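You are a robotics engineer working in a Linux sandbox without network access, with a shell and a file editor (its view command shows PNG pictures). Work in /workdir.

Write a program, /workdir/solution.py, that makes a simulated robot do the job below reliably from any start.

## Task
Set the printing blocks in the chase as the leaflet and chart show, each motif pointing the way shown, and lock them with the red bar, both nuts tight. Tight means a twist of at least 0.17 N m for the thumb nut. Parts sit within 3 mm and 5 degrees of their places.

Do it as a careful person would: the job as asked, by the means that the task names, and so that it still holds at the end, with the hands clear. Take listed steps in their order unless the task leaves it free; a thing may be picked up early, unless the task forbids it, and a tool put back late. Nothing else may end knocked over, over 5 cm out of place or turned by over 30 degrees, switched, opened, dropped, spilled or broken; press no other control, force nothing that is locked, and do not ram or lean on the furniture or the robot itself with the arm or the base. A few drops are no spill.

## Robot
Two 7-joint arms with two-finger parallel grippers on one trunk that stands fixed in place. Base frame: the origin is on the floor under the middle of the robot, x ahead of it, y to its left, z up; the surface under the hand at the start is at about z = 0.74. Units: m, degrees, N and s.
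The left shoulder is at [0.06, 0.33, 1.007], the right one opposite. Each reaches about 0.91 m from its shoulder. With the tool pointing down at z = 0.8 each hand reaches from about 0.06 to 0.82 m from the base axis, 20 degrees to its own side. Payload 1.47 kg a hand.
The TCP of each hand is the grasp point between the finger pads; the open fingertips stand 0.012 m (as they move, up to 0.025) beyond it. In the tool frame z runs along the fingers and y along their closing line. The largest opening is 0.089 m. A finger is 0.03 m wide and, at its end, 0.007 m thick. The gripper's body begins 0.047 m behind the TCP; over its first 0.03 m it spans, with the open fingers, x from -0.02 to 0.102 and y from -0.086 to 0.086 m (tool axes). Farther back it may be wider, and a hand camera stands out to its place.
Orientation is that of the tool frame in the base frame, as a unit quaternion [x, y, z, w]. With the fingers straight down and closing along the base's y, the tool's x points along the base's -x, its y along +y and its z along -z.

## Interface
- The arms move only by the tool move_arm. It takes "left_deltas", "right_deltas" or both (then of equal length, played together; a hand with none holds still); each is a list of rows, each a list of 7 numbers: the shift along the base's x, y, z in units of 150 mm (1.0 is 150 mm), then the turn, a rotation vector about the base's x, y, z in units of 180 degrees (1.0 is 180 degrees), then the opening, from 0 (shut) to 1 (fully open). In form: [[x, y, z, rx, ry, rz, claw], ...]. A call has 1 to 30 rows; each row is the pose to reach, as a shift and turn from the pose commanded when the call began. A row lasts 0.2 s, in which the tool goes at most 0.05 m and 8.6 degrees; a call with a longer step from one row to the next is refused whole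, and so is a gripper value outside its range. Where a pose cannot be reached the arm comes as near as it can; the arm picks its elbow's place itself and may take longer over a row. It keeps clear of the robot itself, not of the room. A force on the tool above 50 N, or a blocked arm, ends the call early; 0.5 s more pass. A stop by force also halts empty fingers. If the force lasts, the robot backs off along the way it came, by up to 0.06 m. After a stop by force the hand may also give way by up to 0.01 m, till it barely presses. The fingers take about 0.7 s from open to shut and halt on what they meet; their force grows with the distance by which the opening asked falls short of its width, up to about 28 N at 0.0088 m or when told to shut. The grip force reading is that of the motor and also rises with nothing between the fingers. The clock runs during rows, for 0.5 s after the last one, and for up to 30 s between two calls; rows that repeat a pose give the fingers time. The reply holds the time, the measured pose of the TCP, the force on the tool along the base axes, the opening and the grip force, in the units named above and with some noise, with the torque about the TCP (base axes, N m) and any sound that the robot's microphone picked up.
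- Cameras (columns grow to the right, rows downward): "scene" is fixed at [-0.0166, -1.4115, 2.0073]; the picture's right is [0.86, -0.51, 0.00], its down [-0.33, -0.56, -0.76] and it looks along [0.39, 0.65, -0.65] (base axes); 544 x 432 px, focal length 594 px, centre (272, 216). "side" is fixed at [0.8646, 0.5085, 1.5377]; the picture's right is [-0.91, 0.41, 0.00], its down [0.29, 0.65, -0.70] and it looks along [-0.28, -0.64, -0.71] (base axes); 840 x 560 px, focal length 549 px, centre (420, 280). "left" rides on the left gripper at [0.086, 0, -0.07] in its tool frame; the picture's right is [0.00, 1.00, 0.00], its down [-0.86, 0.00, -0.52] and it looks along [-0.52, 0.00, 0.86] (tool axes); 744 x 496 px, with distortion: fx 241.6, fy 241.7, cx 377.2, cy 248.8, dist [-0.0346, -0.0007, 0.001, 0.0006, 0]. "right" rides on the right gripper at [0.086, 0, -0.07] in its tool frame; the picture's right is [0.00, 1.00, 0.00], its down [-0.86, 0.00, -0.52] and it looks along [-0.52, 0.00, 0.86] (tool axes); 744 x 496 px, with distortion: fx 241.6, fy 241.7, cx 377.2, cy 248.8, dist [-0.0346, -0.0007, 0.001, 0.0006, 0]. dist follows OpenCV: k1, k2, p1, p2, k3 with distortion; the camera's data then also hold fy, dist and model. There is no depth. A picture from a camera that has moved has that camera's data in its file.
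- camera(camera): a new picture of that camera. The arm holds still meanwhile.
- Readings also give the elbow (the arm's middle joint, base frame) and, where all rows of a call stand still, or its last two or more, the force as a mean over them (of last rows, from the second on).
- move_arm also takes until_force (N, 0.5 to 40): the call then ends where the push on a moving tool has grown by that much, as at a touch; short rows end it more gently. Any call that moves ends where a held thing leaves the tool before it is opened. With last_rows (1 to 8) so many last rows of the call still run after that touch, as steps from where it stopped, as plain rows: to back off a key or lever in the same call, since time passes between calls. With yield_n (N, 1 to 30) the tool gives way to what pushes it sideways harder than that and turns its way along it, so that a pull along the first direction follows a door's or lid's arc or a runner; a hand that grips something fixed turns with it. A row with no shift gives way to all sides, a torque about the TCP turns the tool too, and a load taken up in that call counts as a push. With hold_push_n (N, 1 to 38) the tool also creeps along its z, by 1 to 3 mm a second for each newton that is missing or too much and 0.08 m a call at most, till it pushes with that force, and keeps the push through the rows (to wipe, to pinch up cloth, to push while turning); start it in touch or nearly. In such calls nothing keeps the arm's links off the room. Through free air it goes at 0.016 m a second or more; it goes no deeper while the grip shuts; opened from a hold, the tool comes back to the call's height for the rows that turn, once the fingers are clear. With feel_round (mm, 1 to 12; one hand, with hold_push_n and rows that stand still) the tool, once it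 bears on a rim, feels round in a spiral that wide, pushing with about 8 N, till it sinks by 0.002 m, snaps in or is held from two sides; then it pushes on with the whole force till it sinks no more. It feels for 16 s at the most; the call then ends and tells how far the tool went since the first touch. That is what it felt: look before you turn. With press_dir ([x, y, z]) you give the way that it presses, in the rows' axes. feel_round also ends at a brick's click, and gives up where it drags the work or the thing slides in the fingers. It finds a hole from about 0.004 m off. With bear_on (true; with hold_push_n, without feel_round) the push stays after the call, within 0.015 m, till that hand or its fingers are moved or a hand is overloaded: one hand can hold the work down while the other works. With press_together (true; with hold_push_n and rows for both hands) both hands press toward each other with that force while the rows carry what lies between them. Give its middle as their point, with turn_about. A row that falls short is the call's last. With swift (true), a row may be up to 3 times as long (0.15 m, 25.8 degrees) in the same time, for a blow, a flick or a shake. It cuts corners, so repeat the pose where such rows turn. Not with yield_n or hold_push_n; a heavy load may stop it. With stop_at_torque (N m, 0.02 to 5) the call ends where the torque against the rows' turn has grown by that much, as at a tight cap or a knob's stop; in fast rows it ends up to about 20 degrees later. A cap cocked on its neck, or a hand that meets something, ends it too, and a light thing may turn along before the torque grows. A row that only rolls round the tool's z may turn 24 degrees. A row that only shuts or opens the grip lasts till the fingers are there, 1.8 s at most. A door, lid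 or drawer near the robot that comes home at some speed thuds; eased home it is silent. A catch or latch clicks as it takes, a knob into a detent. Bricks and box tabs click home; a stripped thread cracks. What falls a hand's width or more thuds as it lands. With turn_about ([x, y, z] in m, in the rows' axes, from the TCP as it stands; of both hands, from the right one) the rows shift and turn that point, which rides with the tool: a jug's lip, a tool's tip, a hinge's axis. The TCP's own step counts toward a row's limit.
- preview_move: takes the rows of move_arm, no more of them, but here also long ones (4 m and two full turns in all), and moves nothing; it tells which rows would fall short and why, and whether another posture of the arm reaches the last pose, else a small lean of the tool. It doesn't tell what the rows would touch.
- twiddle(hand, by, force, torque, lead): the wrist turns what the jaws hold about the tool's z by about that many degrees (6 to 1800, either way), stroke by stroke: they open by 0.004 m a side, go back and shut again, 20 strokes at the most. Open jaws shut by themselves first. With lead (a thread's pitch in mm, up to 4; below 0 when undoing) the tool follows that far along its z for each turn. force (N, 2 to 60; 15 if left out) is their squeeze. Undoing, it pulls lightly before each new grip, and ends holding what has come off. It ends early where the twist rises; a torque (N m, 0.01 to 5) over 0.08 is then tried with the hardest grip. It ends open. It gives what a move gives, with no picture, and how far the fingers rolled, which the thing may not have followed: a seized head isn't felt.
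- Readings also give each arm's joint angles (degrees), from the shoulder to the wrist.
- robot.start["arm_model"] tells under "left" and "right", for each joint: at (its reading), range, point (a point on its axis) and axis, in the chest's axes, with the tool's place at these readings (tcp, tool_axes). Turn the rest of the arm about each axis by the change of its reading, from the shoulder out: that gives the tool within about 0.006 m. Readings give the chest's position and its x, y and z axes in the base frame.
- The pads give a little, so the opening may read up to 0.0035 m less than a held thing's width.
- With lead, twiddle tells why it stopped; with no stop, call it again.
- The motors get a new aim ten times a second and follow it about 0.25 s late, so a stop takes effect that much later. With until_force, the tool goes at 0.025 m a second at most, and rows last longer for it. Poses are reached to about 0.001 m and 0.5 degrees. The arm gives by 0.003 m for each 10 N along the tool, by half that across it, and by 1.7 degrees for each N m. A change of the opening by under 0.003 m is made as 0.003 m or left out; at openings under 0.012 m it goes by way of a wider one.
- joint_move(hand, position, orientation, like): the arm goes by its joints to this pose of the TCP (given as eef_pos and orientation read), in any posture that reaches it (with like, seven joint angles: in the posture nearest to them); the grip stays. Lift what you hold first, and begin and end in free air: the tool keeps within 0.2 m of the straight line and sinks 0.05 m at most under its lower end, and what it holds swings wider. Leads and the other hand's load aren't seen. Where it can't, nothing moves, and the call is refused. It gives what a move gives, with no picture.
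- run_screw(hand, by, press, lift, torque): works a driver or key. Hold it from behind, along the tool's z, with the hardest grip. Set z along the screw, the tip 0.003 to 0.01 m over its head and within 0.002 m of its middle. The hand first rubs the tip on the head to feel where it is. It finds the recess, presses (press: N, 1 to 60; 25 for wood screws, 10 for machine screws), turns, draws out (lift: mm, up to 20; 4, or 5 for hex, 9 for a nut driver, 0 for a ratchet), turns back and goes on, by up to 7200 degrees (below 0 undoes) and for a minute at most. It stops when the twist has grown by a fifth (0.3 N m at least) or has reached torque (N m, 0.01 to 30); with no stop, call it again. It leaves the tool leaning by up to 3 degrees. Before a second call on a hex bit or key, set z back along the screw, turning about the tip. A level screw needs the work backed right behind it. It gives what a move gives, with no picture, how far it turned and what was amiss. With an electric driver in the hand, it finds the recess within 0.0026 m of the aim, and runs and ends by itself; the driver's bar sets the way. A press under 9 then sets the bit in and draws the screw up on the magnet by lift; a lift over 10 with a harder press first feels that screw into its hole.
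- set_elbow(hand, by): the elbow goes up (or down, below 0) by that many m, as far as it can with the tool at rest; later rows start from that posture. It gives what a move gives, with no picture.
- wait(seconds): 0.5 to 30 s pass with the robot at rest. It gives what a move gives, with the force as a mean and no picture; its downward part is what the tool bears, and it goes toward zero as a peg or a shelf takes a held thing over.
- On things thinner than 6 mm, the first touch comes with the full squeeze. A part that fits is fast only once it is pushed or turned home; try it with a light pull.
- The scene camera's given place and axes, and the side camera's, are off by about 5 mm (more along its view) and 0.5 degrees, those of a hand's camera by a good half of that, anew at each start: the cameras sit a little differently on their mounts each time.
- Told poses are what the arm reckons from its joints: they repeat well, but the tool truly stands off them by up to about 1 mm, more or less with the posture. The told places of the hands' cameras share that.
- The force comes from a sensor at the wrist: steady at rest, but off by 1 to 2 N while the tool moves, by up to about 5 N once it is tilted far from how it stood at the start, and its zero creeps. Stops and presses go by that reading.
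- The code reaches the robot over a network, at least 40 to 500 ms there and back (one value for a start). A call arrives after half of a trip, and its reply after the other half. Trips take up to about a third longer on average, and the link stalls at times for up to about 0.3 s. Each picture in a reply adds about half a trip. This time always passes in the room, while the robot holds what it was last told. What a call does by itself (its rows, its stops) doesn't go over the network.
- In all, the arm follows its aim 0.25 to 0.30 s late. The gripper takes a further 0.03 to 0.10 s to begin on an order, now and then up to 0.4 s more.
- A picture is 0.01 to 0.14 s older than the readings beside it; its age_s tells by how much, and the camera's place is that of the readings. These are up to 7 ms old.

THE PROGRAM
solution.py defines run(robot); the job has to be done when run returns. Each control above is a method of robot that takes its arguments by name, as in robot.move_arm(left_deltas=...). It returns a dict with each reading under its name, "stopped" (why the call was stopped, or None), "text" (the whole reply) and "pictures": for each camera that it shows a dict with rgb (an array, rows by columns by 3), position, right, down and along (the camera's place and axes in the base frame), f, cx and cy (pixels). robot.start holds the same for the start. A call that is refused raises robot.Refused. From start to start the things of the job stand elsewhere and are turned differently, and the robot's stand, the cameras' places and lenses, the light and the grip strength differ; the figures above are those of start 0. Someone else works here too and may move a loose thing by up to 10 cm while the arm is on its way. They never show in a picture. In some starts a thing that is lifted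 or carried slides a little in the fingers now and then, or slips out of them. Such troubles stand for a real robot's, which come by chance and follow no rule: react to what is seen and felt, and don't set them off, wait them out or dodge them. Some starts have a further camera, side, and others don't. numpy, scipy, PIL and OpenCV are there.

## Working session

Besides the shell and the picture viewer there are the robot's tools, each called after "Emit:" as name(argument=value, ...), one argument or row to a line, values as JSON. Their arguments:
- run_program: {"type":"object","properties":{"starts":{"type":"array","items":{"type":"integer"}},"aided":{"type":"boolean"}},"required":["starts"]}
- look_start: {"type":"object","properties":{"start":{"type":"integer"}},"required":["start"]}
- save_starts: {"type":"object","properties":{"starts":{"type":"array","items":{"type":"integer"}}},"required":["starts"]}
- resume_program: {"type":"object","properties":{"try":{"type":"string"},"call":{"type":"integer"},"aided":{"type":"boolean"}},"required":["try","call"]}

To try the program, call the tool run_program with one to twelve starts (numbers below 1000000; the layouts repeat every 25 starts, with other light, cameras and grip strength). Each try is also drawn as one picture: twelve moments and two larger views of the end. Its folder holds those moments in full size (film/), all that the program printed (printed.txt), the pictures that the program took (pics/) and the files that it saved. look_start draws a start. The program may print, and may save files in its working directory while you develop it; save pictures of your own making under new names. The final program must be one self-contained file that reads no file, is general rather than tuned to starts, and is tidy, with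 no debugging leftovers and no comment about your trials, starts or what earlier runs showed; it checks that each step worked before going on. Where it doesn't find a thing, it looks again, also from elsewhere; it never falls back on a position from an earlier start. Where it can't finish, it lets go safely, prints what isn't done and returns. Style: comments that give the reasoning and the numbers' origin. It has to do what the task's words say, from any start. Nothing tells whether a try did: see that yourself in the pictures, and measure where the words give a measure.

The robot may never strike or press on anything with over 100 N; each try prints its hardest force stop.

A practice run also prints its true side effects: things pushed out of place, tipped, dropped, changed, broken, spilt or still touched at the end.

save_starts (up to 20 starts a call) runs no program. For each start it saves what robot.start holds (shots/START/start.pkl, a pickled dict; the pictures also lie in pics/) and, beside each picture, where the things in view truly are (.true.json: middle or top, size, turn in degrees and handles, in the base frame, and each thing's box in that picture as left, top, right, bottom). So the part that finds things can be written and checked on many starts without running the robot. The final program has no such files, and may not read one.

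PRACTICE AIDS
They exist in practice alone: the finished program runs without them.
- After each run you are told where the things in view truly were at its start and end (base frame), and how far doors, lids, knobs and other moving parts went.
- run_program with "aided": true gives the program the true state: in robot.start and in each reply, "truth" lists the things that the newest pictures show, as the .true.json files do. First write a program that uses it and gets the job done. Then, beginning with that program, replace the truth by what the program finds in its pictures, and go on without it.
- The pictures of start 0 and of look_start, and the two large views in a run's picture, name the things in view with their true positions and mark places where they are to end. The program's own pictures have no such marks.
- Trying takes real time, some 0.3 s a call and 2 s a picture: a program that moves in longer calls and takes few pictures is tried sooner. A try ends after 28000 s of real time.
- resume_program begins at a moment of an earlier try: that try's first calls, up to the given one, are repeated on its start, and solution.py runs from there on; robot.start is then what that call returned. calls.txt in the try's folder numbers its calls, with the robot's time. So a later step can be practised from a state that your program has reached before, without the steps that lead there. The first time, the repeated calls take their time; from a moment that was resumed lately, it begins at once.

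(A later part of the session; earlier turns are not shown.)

View /tmp/m0.png

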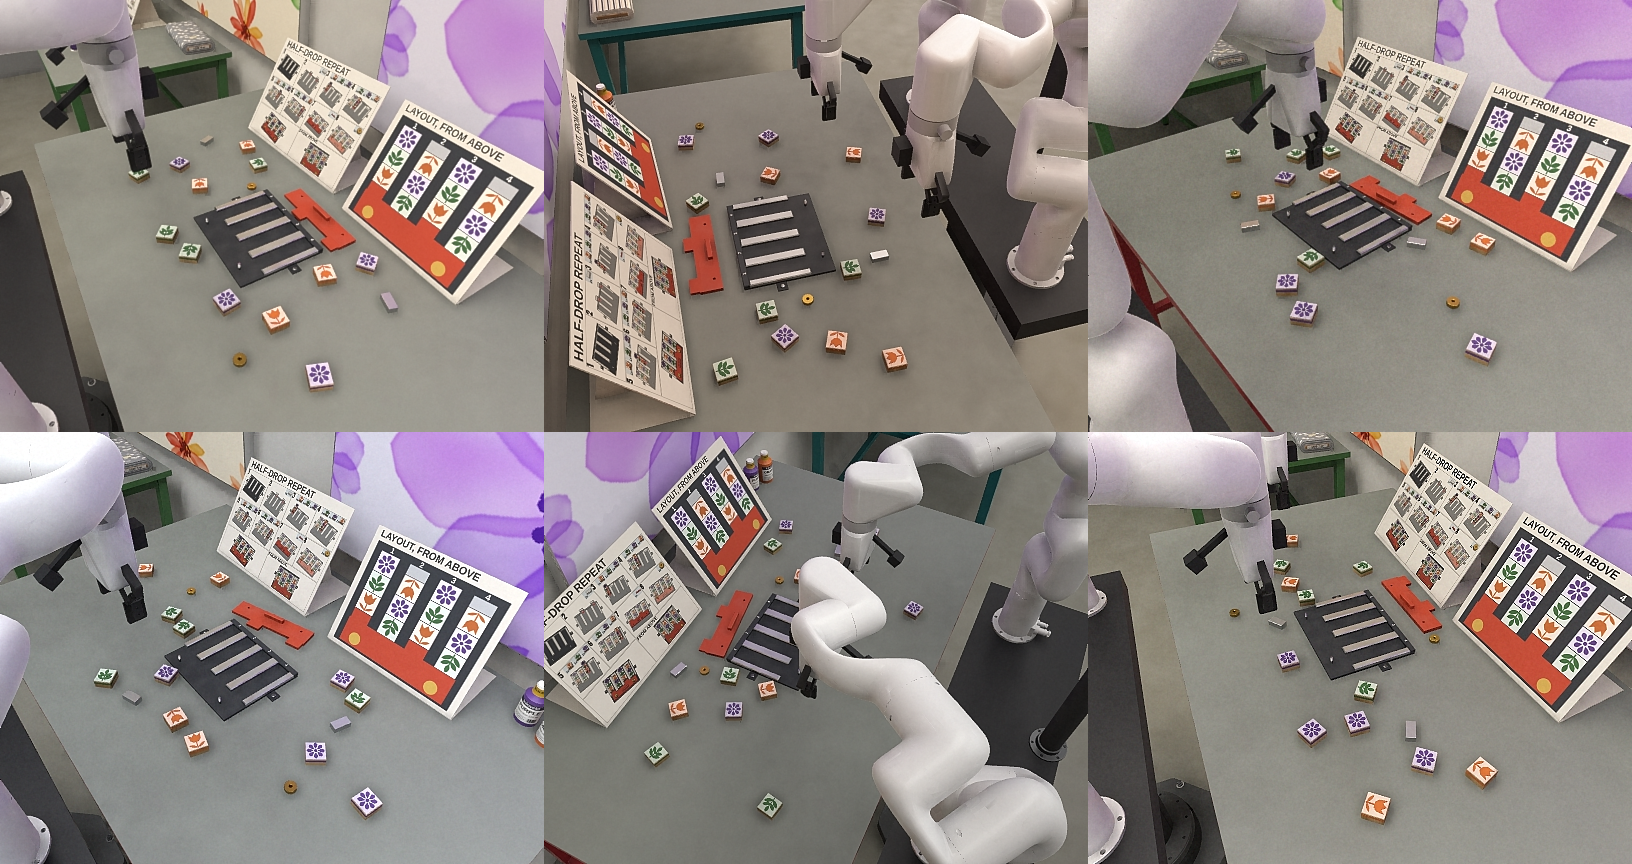

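View /tmp/m1.png

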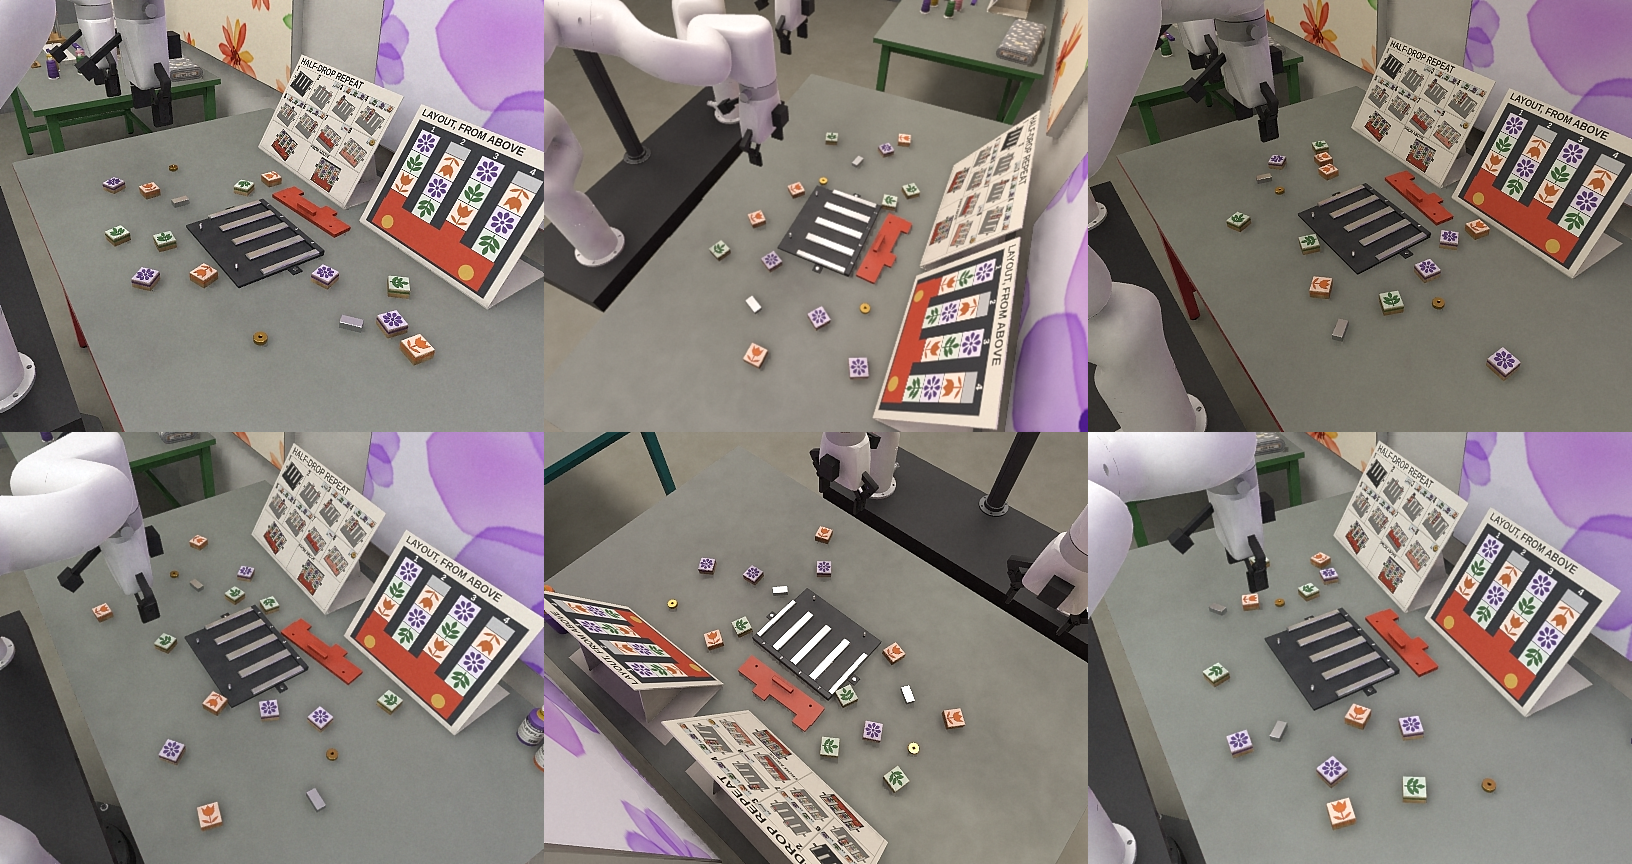

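```bash
cd /workdir; python3 -c "
from PIL import Image
for k,rng in enumerate([range(13,19),range(19,25)]):
    ims=[Image.open(f'shots/{s}/pics/000_scene.png') for s in rng]
    W=Image.new('RGB',(544*3,432*2))
    for i,im in enumerate(ims): W.paste(im,(544*(i%3),432*(i//3)))
    W.save(f'/tmp/m{k}.png')
"; cat shots/0/pics/000_right.true.json | python3 -c "
import json,sys
for t in json.load(sys.stdin)['things']: print(t)"
```

```text
{'name': 'flower block', 'centre': [0.801, 0.067, 0.752], 'size': [0.04, 0.04, 0.023], 'yaw': 141.0, 'tilt': 0, 'foot_top_z': [0.74, 0.763]}
{'name': 'leaf block', 'centre': [0.695, 0.07, 0.752], 'size': [0.04, 0.04, 0.023], 'yaw': -88.0, 'tilt': 0, 'foot_top_z': [0.74, 0.763], 'box': [493, 298, 510, 317]}
{'name': 'tulip block', 'centre': [0.54, -0.382, 0.752], 'size': [0.04, 0.04, 0.023], 'yaw': 26.0, 'tilt': 0, 'foot_top_z': [0.74, 0.763], 'box': [230, 224, 270, 258]}
{'name': 'half spacer', 'centre': [0.757, 0.133, 0.748], 'size': [0.04, 0.02, 0.015], 'yaw': -173.0, 'tilt': 0, 'foot_top_z': [0.74, 0.755], 'box': [511, 319, 524, 337]}
{'name': 'tulip block', 'centre': [0.549, 0.082, 0.752], 'size': [0.04, 0.04, 0.023], 'yaw': 53.0, 'tilt': 0, 'foot_top_z': [0.74, 0.763], 'box': [506, 229, 546, 262]}
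{'name': 'flower block', 'centre': [0.718, -0.624, 0.752], 'size': [0.04, 0.04, 0.023], 'yaw': 138.0, 'tilt': 0, 'foot_top_z': [0.74, 0.763], 'box': [146, 301, 177, 327]}
{'name': 'leaf block', 'centre': [0.534, -0.013, 0.752], 'size': [0.04, 0.04, 0.023], 'yaw': -51.0, 'tilt': 0, 'foot_top_z': [0.74, 0.763], 'box': [453, 220, 490, 255]}
{'name': 'flower block', 'centre': [0.524, -0.535, 0.752], 'size': [0.04, 0.04, 0.023], 'yaw': 142.0, 'tilt': 0, 'foot_top_z': [0.74, 0.763], 'box': [139, 215, 178, 249]}
{'name': 'leaf block', 'centre': [0.376, -0.312, 0.752], 'size': [0.04, 0.04, 0.023], 'yaw': -8.0, 'tilt': 0, 'foot_top_z': [0.74, 0.763], 'box': [249, 113, 288, 152]}
{'name': 'tulip block', 'centre': [0.473, 0.055, 0.752], 'size': [0.04, 0.04, 0.023], 'yaw': 4.0, 'tilt': 0, 'foot_top_z': [0.74, 0.763], 'box': [505, 188, 543, 220]}
{'name': 'half spacer', 'centre': [0.782, -0.38, 0.748], 'size': [0.04, 0.02, 0.015], 'yaw': 142.0, 'tilt': 0, 'foot_top_z': [0.74, 0.755], 'box': [283, 329, 291, 341]}
{'name': 'tulip block', 'centre': [0.399, -0.207, 0.752], 'size': [0.04, 0.04, 0.023], 'yaw': -20.0, 'tilt': 0, 'foot_top_z': [0.74, 0.763], 'box': [330, 129, 368, 171]}
{'name': 'flower block', 'centre': [0.615, -0.644, 0.752], 'size': [0.04, 0.04, 0.023], 'yaw': 139.0, 'tilt': 0, 'foot_top_z': [0.74, 0.763], 'box': [109, 260, 144, 291]}
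{'name': 'leaf block', 'centre': [0.604, 0.195, 0.752], 'size': [0.04, 0.04, 0.023], 'yaw': -147.0, 'tilt': 0, 'foot_top_z': [0.74, 0.763], 'box': [558, 257, 591, 288]}
{'name': 'locking bar', 'centre': [0.783, -0.167, 0.751], 'size': [0.23, 0.072, 0.022], 'yaw': -93.0, 'tilt': 0, 'foot_top_z': [0.74, 0.762], 'box': [324, 320, 433, 350]}
{'name': 'thumb nut', 'centre': [0.556, 0.288, 0.746], 'size': [0.025, 0.025, 0.012], 'yaw': -93.0, 'tilt': 0, 'foot_top_z': [0.74, 0.752], 'box': [625, 242, 643, 257]}
```

View /tmp/m0.png

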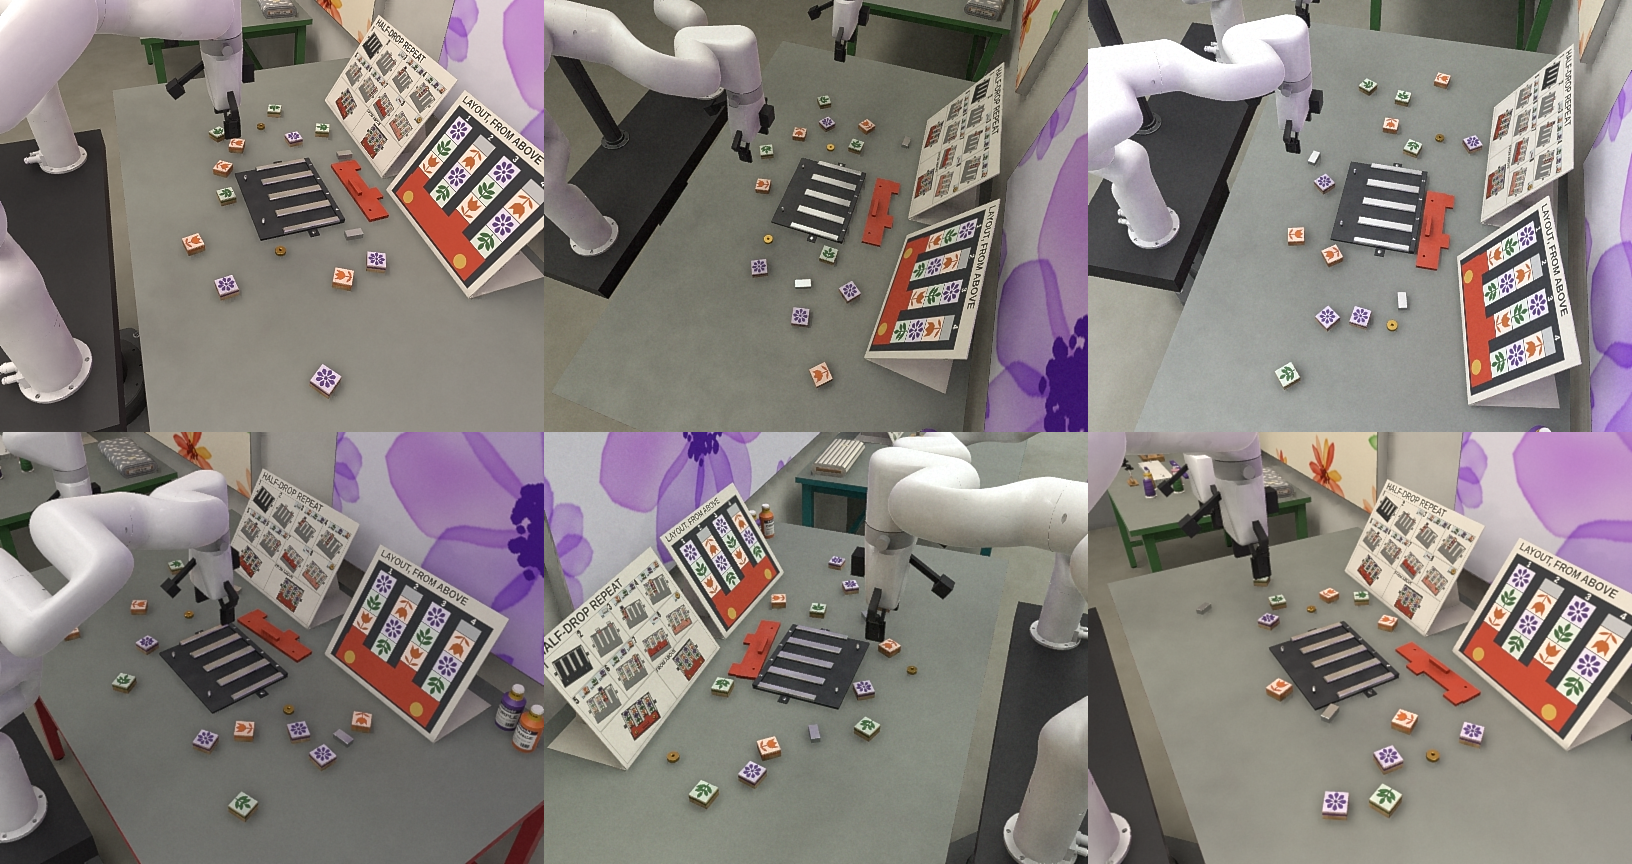

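View /tmp/m1.png

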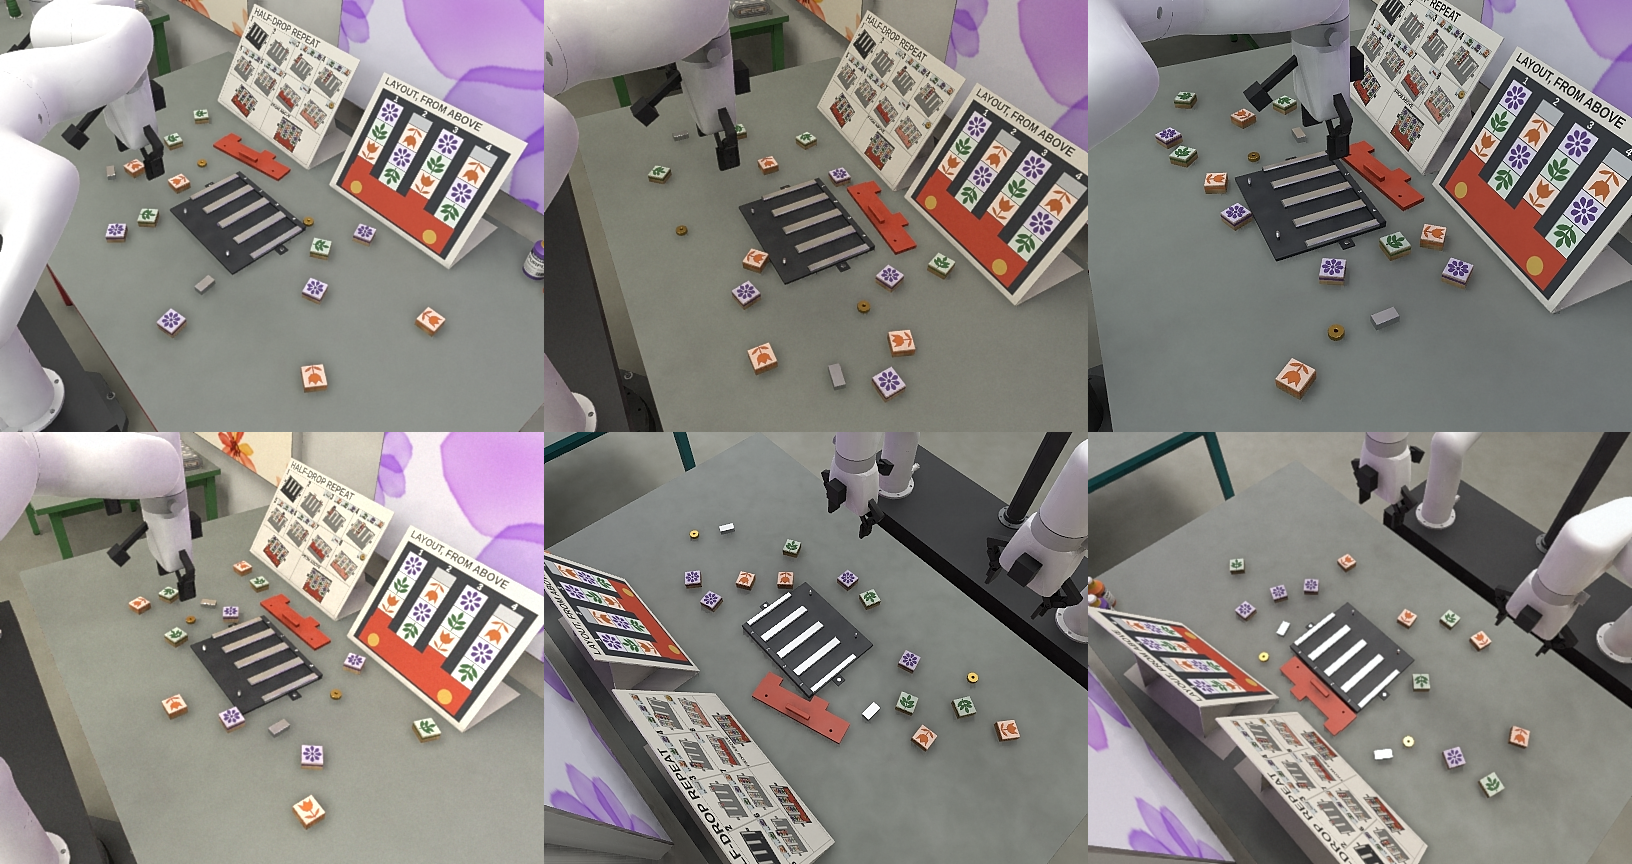

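```bash
cd /workdir; cat > solution.py <<'E'
import numpy as np
from scipy.spatial.transform import Rotation as Rot
DOWN=Rot.from_quat([0,1,0,0])
def run(robot):
    st=dict(robot.start)
    def go(h,p,R,o=1.0):
        p0=np.array(st[h+'_eef_pos']);R0=Rot.from_quat(st[h+'_orientation'])
        d=np.array(p)-p0; rv=(R*R0.inv()).as_rotvec()
        n=int(max(np.linalg.norm(d)/0.04,np.degrees(np.linalg.norm(rv))/8,1))+1
        rows=[list(d*k/n/0.15)+list(rv*k/n/np.pi)+[o] for k in range(1,n+1)]
        r=robot.move_arm(**{h+'_deltas':rows}); st.update(r)
        print(r['text']); print(list(r['pictures']))
    def pic(h):
        r=robot.camera(camera=h); print(list(r), list(r['pictures']))
    def tilt(a): return Rot.from_euler('y',-a,degrees=True)*DOWN
    go('left',[0.35,0.35,1.05],DOWN)
    go('right',[0.62,-0.17,0.90],tilt(-20)); pic('right')
    go('right',[0.60,-0.17,0.85],tilt(0)); pic('right')
    go('right',[0.78,-0.17,0.85],tilt(0)); pic('right')
    go('right',[0.74,-0.40,0.97],tilt(20)); pic('right')
    go('right',[0.5,-0.40,0.97],tilt(0))
    go('left',[0.60,0.03,1.0],tilt(20))
    go('left',[0.78,0.03,0.95],tilt(30)); pic('left')
    go('left',[0.85,0.08,0.90],tilt(25)); pic('left')
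    go('left',[0.83,-0.08,0.90],tilt(25)); pic('left')
E
```

```text
(no output)
```

Emit:
run_program(
  starts=[0],
)

```text
start 0: the program ran to its end; ended at 23 s after 17 calls; force stops 0; side effects: none; picture: runs/003_start0/film.png
truly, at the start (base frame, m): flower block middle [0.801, 0.067, 0.752], turned 141.0 degrees; leaf block middle [0.695, 0.07, 0.752], turned -88.0 degrees; tulip block middle [0.54, -0.382, 0.752], turned 26.0 degrees; half spacer middle [0.757, 0.133, 0.748], turned -173.0 degrees; tulip block middle [0.549, 0.082, 0.752], turned 53.0 degrees; flower block middle [0.718, -0.624, 0.752], turned 138.0 degrees; leaf block middle [0.534, -0.013, 0.752], turned -51.0 degrees; flower block middle [0.524, -0.535, 0.752], turned 142.0 degrees; leaf block middle [0.376, -0.312, 0.752], turned -8.0 degrees; tulip block middle [0.473, 0.055, 0.752], turned 4.0 degrees; half spacer middle [0.782, -0.38, 0.748], turned 142.0 degrees; tulip block middle [0.399, -0.207, 0.752], turned -20.0 degrees; flower block middle [0.615, -0.644, 0.752], turned 139.0 degrees; leaf block middle [0.604, 0.195, 0.752], turned -147.0 degrees; locking bar middle [0.783, -0.167, 0.751], turned -93.0 degrees; thumb nut middle [0.556, 0.288, 0.746], turned -93.0 degrees
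truly, at the end (base frame, m): flower block middle [0.801, 0.067, 0.752], turned 141.0 degrees; leaf block middle [0.695, 0.07, 0.752], turned -88.0 degrees; tulip block middle [0.54, -0.382, 0.752], turned 26.0 degrees; half spacer middle [0.757, 0.133, 0.748], turned -173.0 degrees; tulip block middle [0.549, 0.082, 0.752], turned 53.0 degrees; flower block middle [0.718, -0.624, 0.752], turned 138.0 degrees; leaf block middle [0.534, -0.013, 0.752], turned -51.0 degrees; flower block middle [0.524, -0.535, 0.752], turned 142.0 degrees; leaf block middle [0.376, -0.312, 0.752], turned -8.0 degrees; tulip block middle [0.473, 0.055, 0.752], turned 4.0 degrees; half spacer middle [0.782, -0.38, 0.748], turned 142.0 degrees; tulip block middle [0.399, -0.207, 0.752], turned -20.0 degrees; flower block middle [0.615, -0.644, 0.752], turned 139.0 degrees; leaf block middle [0.604, 0.195, 0.752], turned -147.0 degrees; locking bar middle [0.783, -0.167, 0.751], turned -93.0 degrees; thumb nut middle [0.556, 0.288, 0.746], turned -93.0 degrees
left_elbow: [0.273, 0.196, 1.166]
right_eef_pos: [0.4993, -0.3997, 0.9698]
right_orientation: [-0.001, 1.0, -0.001, -0.002]
right_ft_force: [0.0, 0.0, 0.0]
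right_ft_torque: [0.0, 0.0, -0.01]
right_opening: 0.0888
right_grip_force: 0.1
right_joint angles: [-105.8, 22.5, 104.9, 120.5, -23.7, 67.6, -170.3]
right_elbow: [0.0819, -0.4401, 1.2831]
left joints allow a turn about the tool's z of: [30.0, -350.0]
chest position: [-0.0001, 0.0001, 1.007]
chest axes: [[1.0, 0.0, 0.0], [0.0, 1.0, 0.0], [0.0, 0.0, 1.0]]
[]
['stopped', 'text', 'taken', 'pictures'] ['left']
clock: 21.6
left_eef_pos: [0.8297, 0.0677, 0.9128]
left_orientation: [0.003, 0.974, -0.001, 0.227]
left_ft_force: [0.1, -0.2, -0.7]
left_ft_torque: [0.03, -0.04, 0.01]
left_opening: 0.0888
left_grip_force: 0.1
left_joint angles: [23.5, 73.2, -14.5, 19.9, 5.0, 62.7, -159.4]
left_elbow: [0.336, 0.224, 1.0428]
left hand out of reach, approached as far as the arm can: row 3 (row 3: the arm is stretched; short by 0.027 m and 1.0 degrees)
right_eef_pos: [0.4994, -0.3995, 0.9697]
right_orientation: [-0.001, 1.0, -0.001, -0.002]
right_ft_force: [-0.1, -0.1, 0.1]
right_ft_torque: [0.02, -0.01, 0.0]
right_opening: 0.0888
right_grip_force: 0.0
right_joint angles: [-105.8, 22.5, 104.9, 120.5, -23.7, 67.6, -170.3]
right_elbow: [0.0819, -0.4401, 1.2831]
left joints allow a turn about the tool's z of: [20.0, -340.0]
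chest position: [-0.0001, 0.0001, 1.007]
chest axes: [[1.0, 0.0, 0.0], [0.0, 1.0, 0.0], [0.0, 0.0, 1.0]]
[]
['stopped', 'text', 'taken', 'pictures'] ['left']
clock: 22.7
left_eef_pos: [0.8287, 0.0638, 0.913]
left_orientation: [0.0, 0.974, -0.002, 0.227]
left_ft_force: [0.4, -0.1, -0.3]
left_ft_torque: [0.01, 0.03, 0.01]
left_opening: 0.0888
left_grip_force: 0.0
left_joint angles: [24.3, 71.9, -14.7, 22.5, 4.9, 61.5, -158.6]
left_elbow: [0.3338, 0.2207, 1.0501]
left hand out of reach, approached as far as the arm can: row 1 (row 1: the arm is stretched; short by 0.033 m and 0.0 degrees)
right_eef_pos: [0.4992, -0.3997, 0.9697]
right_orientation: [-0.001, 1.0, -0.001, -0.002]
right_ft_force: [0.0, 0.0, 0.0]
right_ft_torque: [0.0, 0.0, 0.0]
right_opening: 0.0888
right_grip_force: 0.1
right_joint angles: [-105.8, 22.5, 104.9, 120.5, -23.7, 67.7, -170.3]
right_elbow: [0.0819, -0.4401, 1.2831]
left joints allow a turn about the tool's z of: [20.0, -340.0]
chest position: [-0.0001, 0.0001, 1.007]
chest axes: [[1.0, 0.0, 0.0], [0.0, 1.0, 0.0], [0.0, 0.0, 1.0]]
[]
['stopped', 'text', 'taken', 'pictures'] ['left']
```

```bash
cd /workdir/runs/003_start0; ls . pics film; cat calls.txt; grep -E "clock|reach|allow" printed.txt
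```

```text
.:
calls.txt
film
film.png
pics
printed.txt
solution.py

film:
00_0s.png
01_0s.png
02_6s.png
03_6s.png
04_12s.png
05_12s.png
06_17s.png
07_17s.png
08_23s.png
09_23s.png
10_23s.png
11_23s.png

pics:
000_left.json
000_left.png
000_right.json
000_right.png
000_scene.json
000_scene.png
000_side.json
000_side.png
003_right.json
003_right.png
006_right.json
006_right.png
008_right.json
008_right.png
011_right.json
011_right.png
016_left.json
016_left.png
018_left.json
018_left.png
021_left.json
021_left.png
1 2.9 s move_arm
2 4.9 s move_arm
3 5.0 s camera
4 6.5 s move_arm
5 6.6 s camera
6 9.1 s move_arm
7 9.2 s camera
8 12.2 s move_arm
9 12.3 s camera
10 14.6 s move_arm
11 17.4 s move_arm
12 19.9 s move_arm
13 20.0 s camera
14 21.6 s move_arm
15 21.8 s camera
16 22.7 s move_arm
17 22.9 s camera
clock: 2.9
left joints allow a turn about the tool's z of: [80.0, -360.0]
clock: 4.9
right joints allow a turn about the tool's z of: [360.0, 0.0]
clock: 6.5
right joints allow a turn about the tool's z of: [360.0, 0.0]
clock: 9.1
right hand out of reach, approached as far as the arm can: row 5 (row 5: the arm is stretched; short by 0.018 m and 0.0 degrees)
right joints allow a turn about the tool's z of: [350.0, 0.0]
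clock: 12.2
right joints allow a turn about the tool's z of: [360.0, -10.0]
clock: 14.6
right joints allow a turn about the tool's z of: [360.0, -30.0]
clock: 17.4
left joints allow a turn about the tool's z of: [30.0, -350.0]
clock: 19.9
left joints allow a turn about the tool's z of: [30.0, -350.0]
clock: 21.6
left hand out of reach, approached as far as the arm can: row 3 (row 3: the arm is stretched; short by 0.027 m and 1.0 degrees)
left joints allow a turn about the tool's z of: [20.0, -340.0]
clock: 22.7
left hand out of reach, approached as far as the arm can: row 1 (row 1: the arm is stretched; short by 0.033 m and 0.0 degrees)
left joints allow a turn about the tool's z of: [20.0, -340.0]
```

View /workdir/runs/003_start0/film.png

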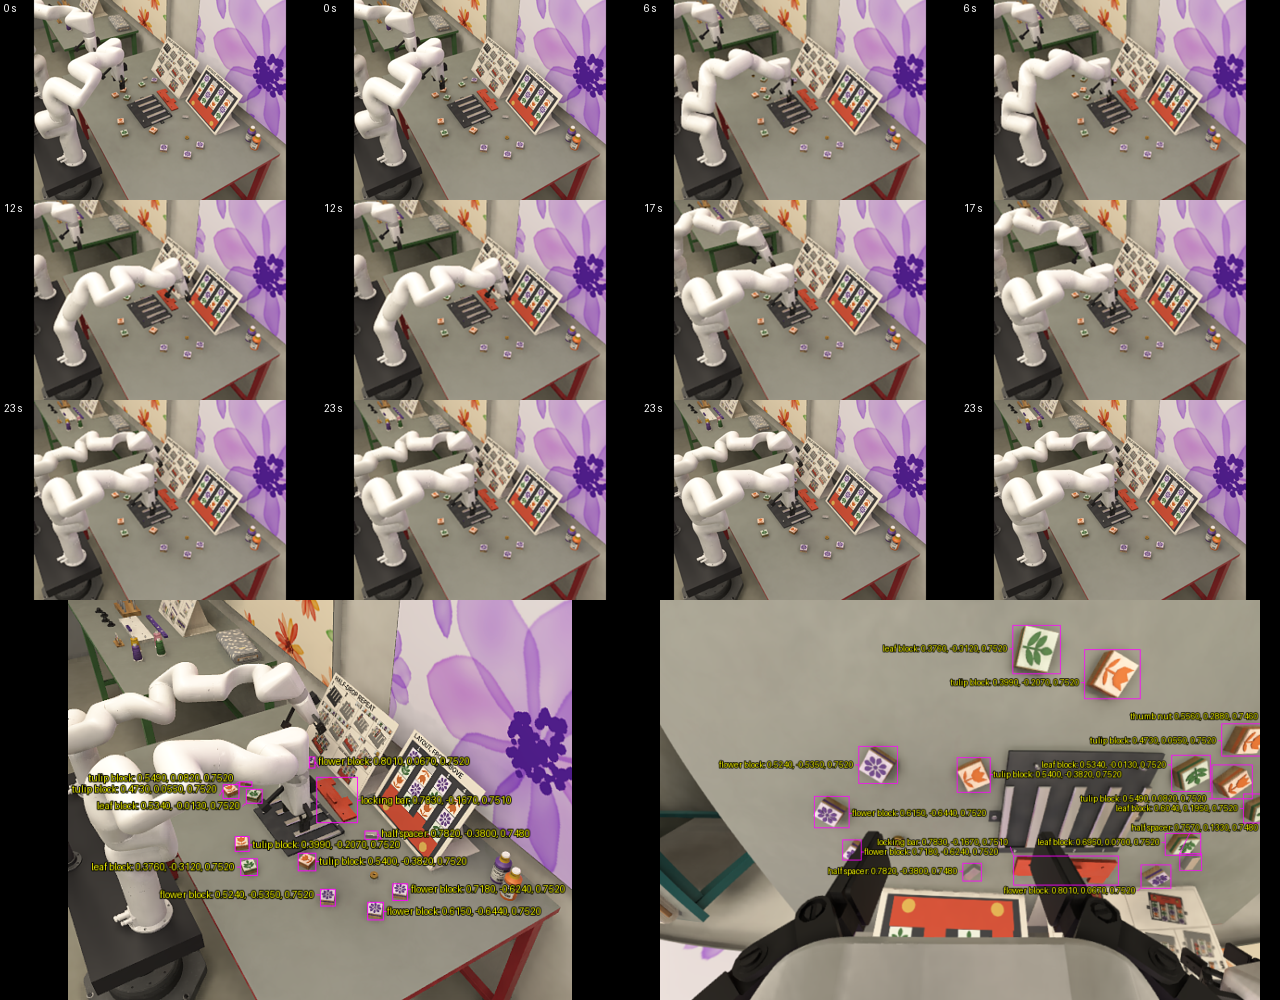

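```bash
cd /workdir/runs/003_start0/pics; python3 -c "
from PIL import Image
W=Image.new('RGB',(744*2,496*2))
for i,n in enumerate(['003_right','006_right','008_right','011_right']): W.paste(Image.open(n+'.png').rotate(180),(744*(i%2),496*(i//2)))
W.save('/tmp/a.png')
im=Image.open('016_left.png').rotate(180); im.resize((744*2,496*2),Image.LANCZOS).save('/tmp/b.png')
"
```

```text
(no output)
```

View /tmp/a.png

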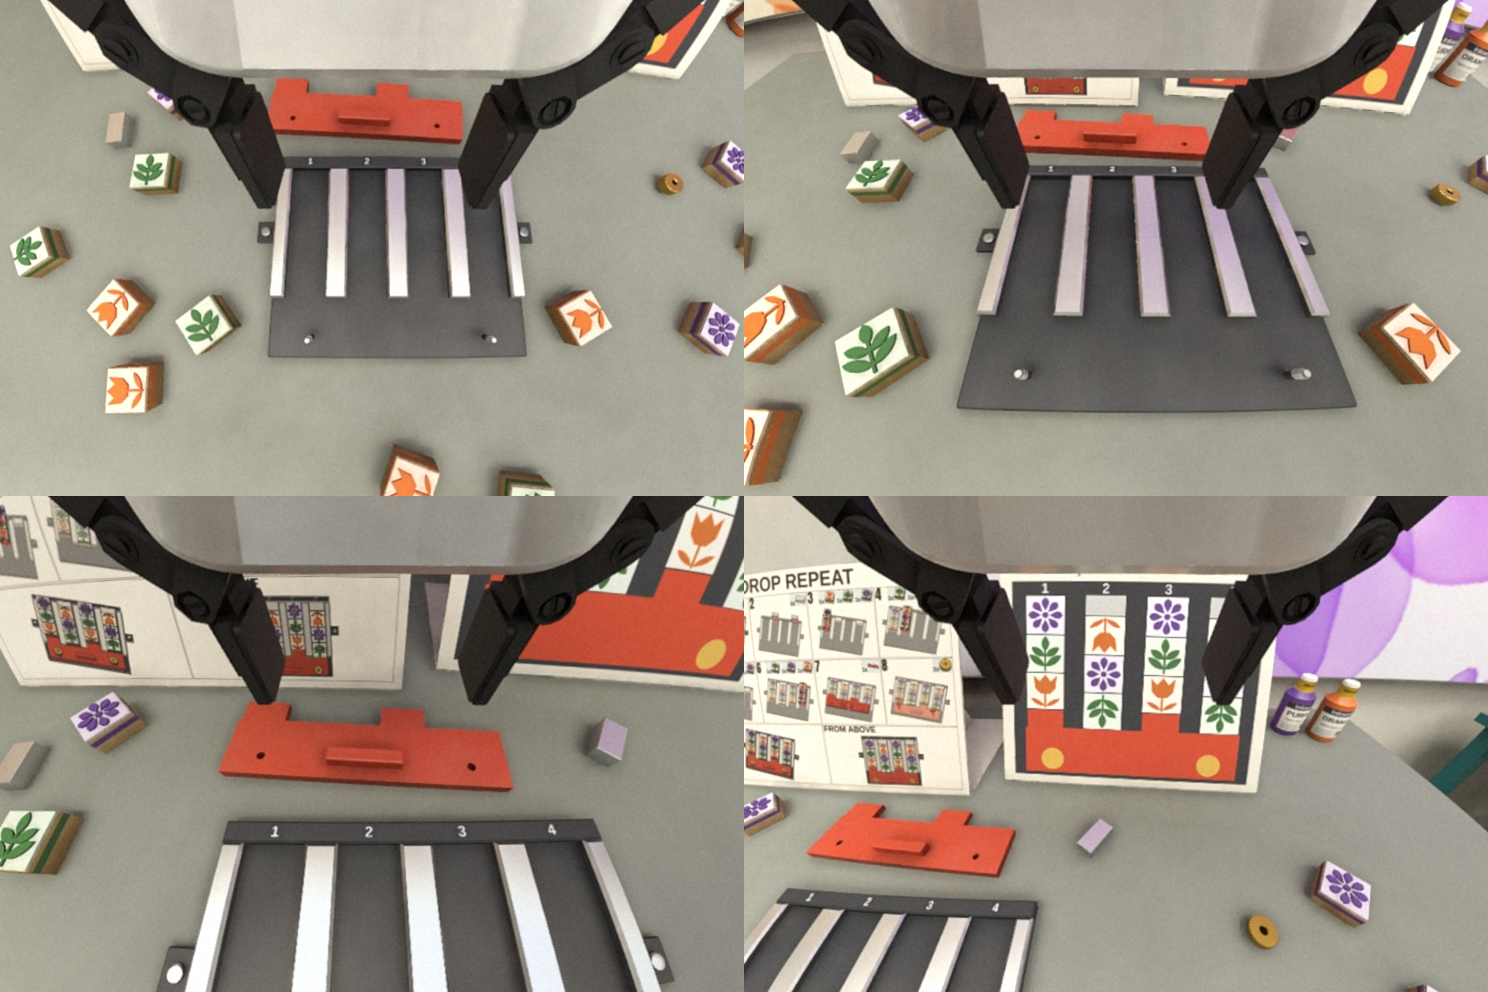

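View /tmp/b.png

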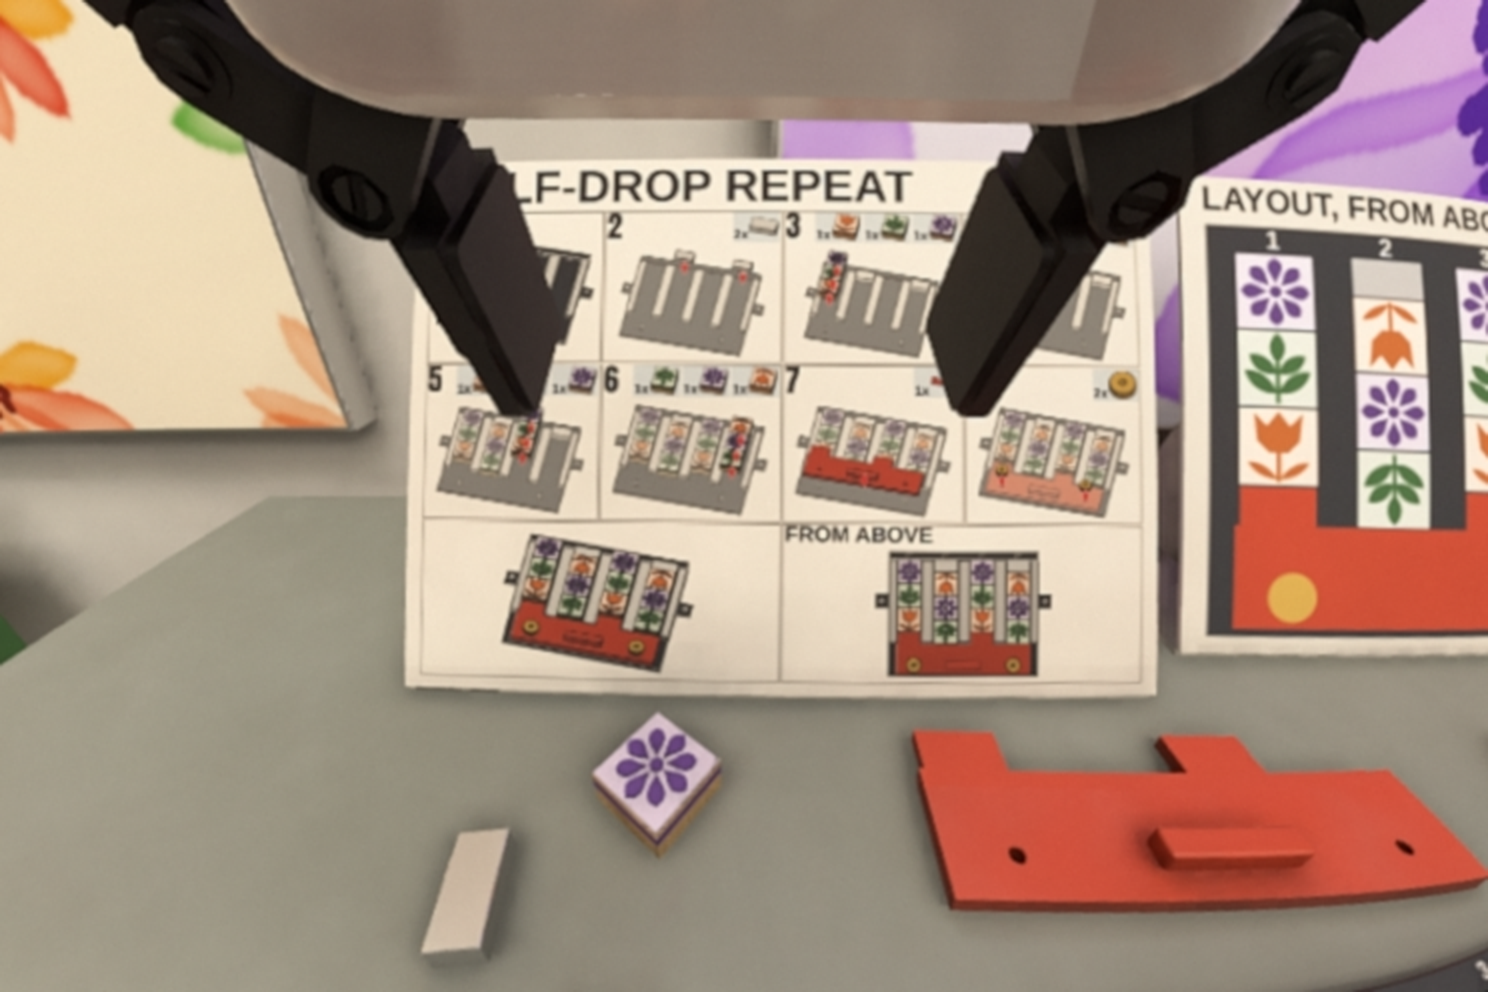

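```bash
cd /workdir; cat > survey.py <<'E'
import pickle, json, glob, numpy as np
def things(s):
    th={}
    for f in glob.glob(f'/workdir/shots/{s}/pics/*.true.json'):
        for t in json.load(open(f))['things']: th[(t['name'],tuple(t['centre']))]=t
    return list(th.values())
if __name__=='__main__':
  for s in range(25):
    T=things(s); out=[]
    for t in T:
        c=t['centre']; d=np.hypot(c[0]-.06,abs(c[1])-.33)
        if d>0.70: out.append(f"{t['name'][:4]}{d:.2f}({c[0]:.2f},{c[1]:.2f},{t['yaw']:.0f})")
    P=np.array([t['centre'][:2] for t in T if t['name']!='locking bar']); D=np.linalg.norm(P[:,None]-P,axis=2)+np.eye(len(P))
    print(s,f'mind {D.min():.3f}',' '.join(out))
  d=pickle.load(open('shots/0/start.pkl','rb'))
  for h in ('left','right'):
    m=d['arm_model'][h]; P=np.array(m['point']);A=np.array(m['axis'])
    print(h,[np.round(np.linalg.norm(P[i+1]-P[i]),4) for i in range(6)], np.array(m['tcp'])-P[6])
    print('upper',(P[3]-P[1])@A[2], np.linalg.norm(np.cross(P[3]-P[1],A[2])),'fore',(P[4]-P[3])@A[4],np.linalg.norm(np.cross(P[4]-P[3],A[4])))
E
python3 survey.py
```

```text
0 mind 0.079 flow0.79(0.80,0.07,141) half0.72(0.76,0.13,-173) flow0.72(0.72,-0.62,138) half0.72(0.78,-0.38,142) lock0.74(0.78,-0.17,-93)
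1 mind 0.087 leaf0.71(0.75,0.14,83) tuli0.71(0.77,0.24,166) flow0.71(0.77,-0.31,-143) lock0.73(0.76,-0.12,91)
2 mind 0.076 leaf0.77(0.78,-0.06,-148) flow0.73(0.79,-0.30,-12) leaf0.73(0.78,0.42,97) lock0.77(0.79,0.10,-90)
3 mind 0.084 tuli0.73(0.78,-0.27,-169) leaf0.73(0.79,0.27,-93) tuli0.74(0.78,-0.17,12) lock0.78(0.77,-0.01,-86)
4 mind 0.064 tuli0.76(0.79,0.10,7) flow0.72(0.78,-0.41,104) leaf0.71(0.76,-0.47,-82) lock0.74(0.78,-0.14,105)
5 mind 0.067 half0.76(0.81,0.21,77) flow0.75(0.81,-0.40,112) leaf0.75(0.81,-0.30,76) lock0.79(0.78,0.02,-80) thum0.70(0.75,0.18,101)
6 mind 0.073 leaf0.75(0.79,0.18,101) lock0.86(0.85,-0.01,-90)
7 mind 0.067 leaf0.72(0.70,0.01,123) leaf0.73(0.77,-0.50,-131) tuli0.80(0.79,0.01,89) lock0.76(0.80,-0.17,-84)
8 mind 0.084 flow0.76(0.82,-0.33,27) leaf0.72(0.77,0.22,44) lock0.78(0.77,-0.00,-93)
9 mind 0.067 tuli0.75(0.81,-0.28,-100) lock0.78(0.80,-0.09,-95)
10 mind 0.086 flow0.70(0.76,0.26,-47) leaf0.72(0.75,0.11,174) leaf0.75(0.81,-0.31,12) lock0.76(0.78,-0.10,-78)
11 mind 0.079 leaf0.77(0.80,0.10,35) tuli0.72(0.78,-0.30,152) leaf0.70(0.76,0.26,-15) lock0.76(0.78,-0.08,-87)
12 mind 0.073 flow0.71(0.75,0.17,-100) tuli0.71(0.77,0.25,17) lock0.74(0.78,-0.14,-91)
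13 mind 0.082 half0.79(0.82,0.12,-5) leaf0.75(0.80,0.25,66) lock0.80(0.80,-0.03,-88)
14 mind 0.083 tuli0.72(0.77,-0.47,134) half0.74(0.80,0.30,-93) flow0.72(0.77,-0.26,50) lock0.80(0.79,0.01,-86)
15 mind 0.075 flow0.80(0.82,0.10,-145) lock0.71(0.76,-0.20,-90) thum0.71(0.73,0.11,173)
16 mind 0.062 leaf0.75(0.79,0.14,75) tuli0.72(0.75,-0.55,132) half0.80(0.81,0.06,111) lock0.74(0.79,-0.18,-83)
17 mind 0.075 tuli0.74(0.79,-0.22,-67) leaf0.74(0.78,0.16,6) lock0.78(0.77,-0.01,-82) thum0.72(0.77,0.38,-103)
18 mind 0.081 tuli0.80(0.81,-0.04,35) tuli0.70(0.74,0.17,-78) leaf0.79(0.81,0.11,65) lock0.73(0.79,-0.25,95)
19 mind 0.062 tuli0.75(0.73,-0.67,-175) flow0.75(0.80,-0.43,-67) leaf0.73(0.78,0.20,-118) lock0.78(0.79,-0.03,-78)
20 mind 0.084 flow0.77(0.76,0.01,179) leaf0.75(0.81,-0.34,-67) leaf0.71(0.76,0.19,-168) lock0.75(0.79,-0.15,-93)
21 mind 0.072 tuli0.71(0.77,-0.35,-130) flow0.71(0.76,-0.44,127) lock0.75(0.78,-0.13,-80)
22 mind 0.077 leaf0.74(0.78,0.16,-2) flow0.75(0.80,-0.23,-59) leaf0.75(0.80,-0.46,-107) tuli0.72(0.78,0.25,-173) lock0.78(0.78,-0.03,-86)
23 mind 0.081 lock0.74(0.74,0.03,109)
24 mind 0.068 half0.72(0.74,0.09,143) lock0.72(0.76,-0.13,-90)
left [np.float64(0.0), np.float64(0.293), np.float64(0.0526), np.float64(0.3511), np.float64(0.0), np.float64(0.1233)] [ 0.      0.     -0.1498]
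upper -0.29299632999999997 0.05253907465449404 fore -0.34242078 0.07750010232116926
right [np.float64(0.0), np.float64(0.2929), np.float64(0.0525), np.float64(0.3512), np.float64(0.0), np.float64(0.1232)] [ 1.000e-04  4.000e-04 -1.498e-01]
upper 0.29296665 0.05250702275629995 fore 0.34250870999999994 0.07751730971177147
```

```bash
cd /workdir; cat > solution.py <<'E'
import numpy as np, pickle
from scipy.spatial.transform import Rotation as Rot
DOWN=Rot.from_quat([0,1,0,0])
def run(robot):
    st=dict(robot.start); shots=[]
    print(robot.start.get('truth'))
    def go(h,p,R,o=1.0,**kw):
        for _ in range(2):
            p0=np.array(st[h+'_eef_pos']);R0=Rot.from_quat(st[h+'_orientation'])
            d=np.array(p)-p0; rv=(R*R0.inv()).as_rotvec()
            n=int(max(np.linalg.norm(d)/0.04,np.degrees(np.linalg.norm(rv))/8,1))+1
            rows=[list(d*k/n/0.15)+list(rv*k/n/np.pi)+[o] for k in range(1,n+1)]
            r=robot.move_arm(**{h+'_deltas':rows},**kw); st.update(r)
            print(h,np.round(p,3),r[h+'_eef_pos'],r[h+'_opening'],r[h+'_ft_force'],r['stopped'],[l for l in r['text'].split('\n') if 'reach' in l], r[h+'_joint angles'])
            break
        return r
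    def pic(h,tag=''):
        r=robot.camera(camera=h)
        shots.append(dict(h=h,tag=tag,pic=r['pictures'][h],st={k:v for k,v in st.items() if k!='pictures'}))
        return r
    def ori(yaw,tilt=0): return Rot.from_euler('z',yaw,degrees=True)*Rot.from_euler('y',-tilt,degrees=True)*DOWN
    go('left',[0.35,0.35,1.05],DOWN)
    go('right',[0.60,-0.18,0.90],ori(0,-10)); r=pic('right'); print(r['text'],r['taken'])
    go('right',[0.55,-0.18,0.80],ori(0)); pic('right')
    go('right',[0.68,-0.18,0.80],ori(0)); pic('right')
    go('right',[0.755,-0.17,0.80],ori(0)); pic('right')
    go('right',[0.53,-0.10,0.785],ori(0)); pic('right')
    go('right',[0.60,-0.18,0.86],ori(-90)); pic('right')
    go('right',[0.60,-0.13,0.79],ori(-90)); pic('right')
    go('right',[0.52,-0.26,0.79],ori(-90)); pic('right')
    go('right',[0.745,-0.17,0.80],ori(-90)); pic('right')
    go('right',[0.60,-0.18,0.86],ori(-180)); pic('right')
    go('right',[0.62,-0.18,0.80],ori(-180)); pic('right')
    go('right',[0.70,-0.18,0.82],ori(-180)); pic('right')
    go('right',[0.60,-0.18,0.86],ori(-270)); pic('right')
    go('right',[0.60,-0.23,0.79],ori(-270)); pic('right')
    go('right',[0.52,-0.10,0.79],ori(-270)); pic('right')
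    go('right',[0.745,-0.17,0.80],ori(-270)); pic('right')
    go('right',[0.60,-0.3,0.86],ori(-180))
    go('right',[0.665,-0.50,0.80],ori(-90)); pic('right')
    # finger tips vs opening
    go('right',[0.30,-0.45,0.85],ori(-90))
    for o in (1.0,0.8,0.6,0.45,0.28,0.12,0.0):
        go('right',[0.30,-0.45,0.775],ori(-90),o)
        go('right',[0.30,-0.45,0.775],ori(-90),o)
        pic('right','open')
        r=go('right',[0.30,-0.45,0.745],ori(-90),o,until_force=3)
        r=robot.wait(seconds=0.5); st.update(r); print('  touch',r['right_eef_pos'],r['right_opening'],r['right_ft_force'])
    print(r['text'])
    # the right gripper as the left camera sees it
    go('right',[0.45,-0.12,0.90],ori(0),0.45)
    go('left',[0.45,0.12,0.98],ori(-90,35)); pic('left','grip')
    go('right',[0.45,-0.12,0.90],ori(-90),0.45); pic('left','grip')
    go('right',[0.45,-0.12,0.90],ori(-90),1.0); pic('left','grip')
    pickle.dump(shots,open('shots.pkl','wb'))
E
```

```text
(no output)
```

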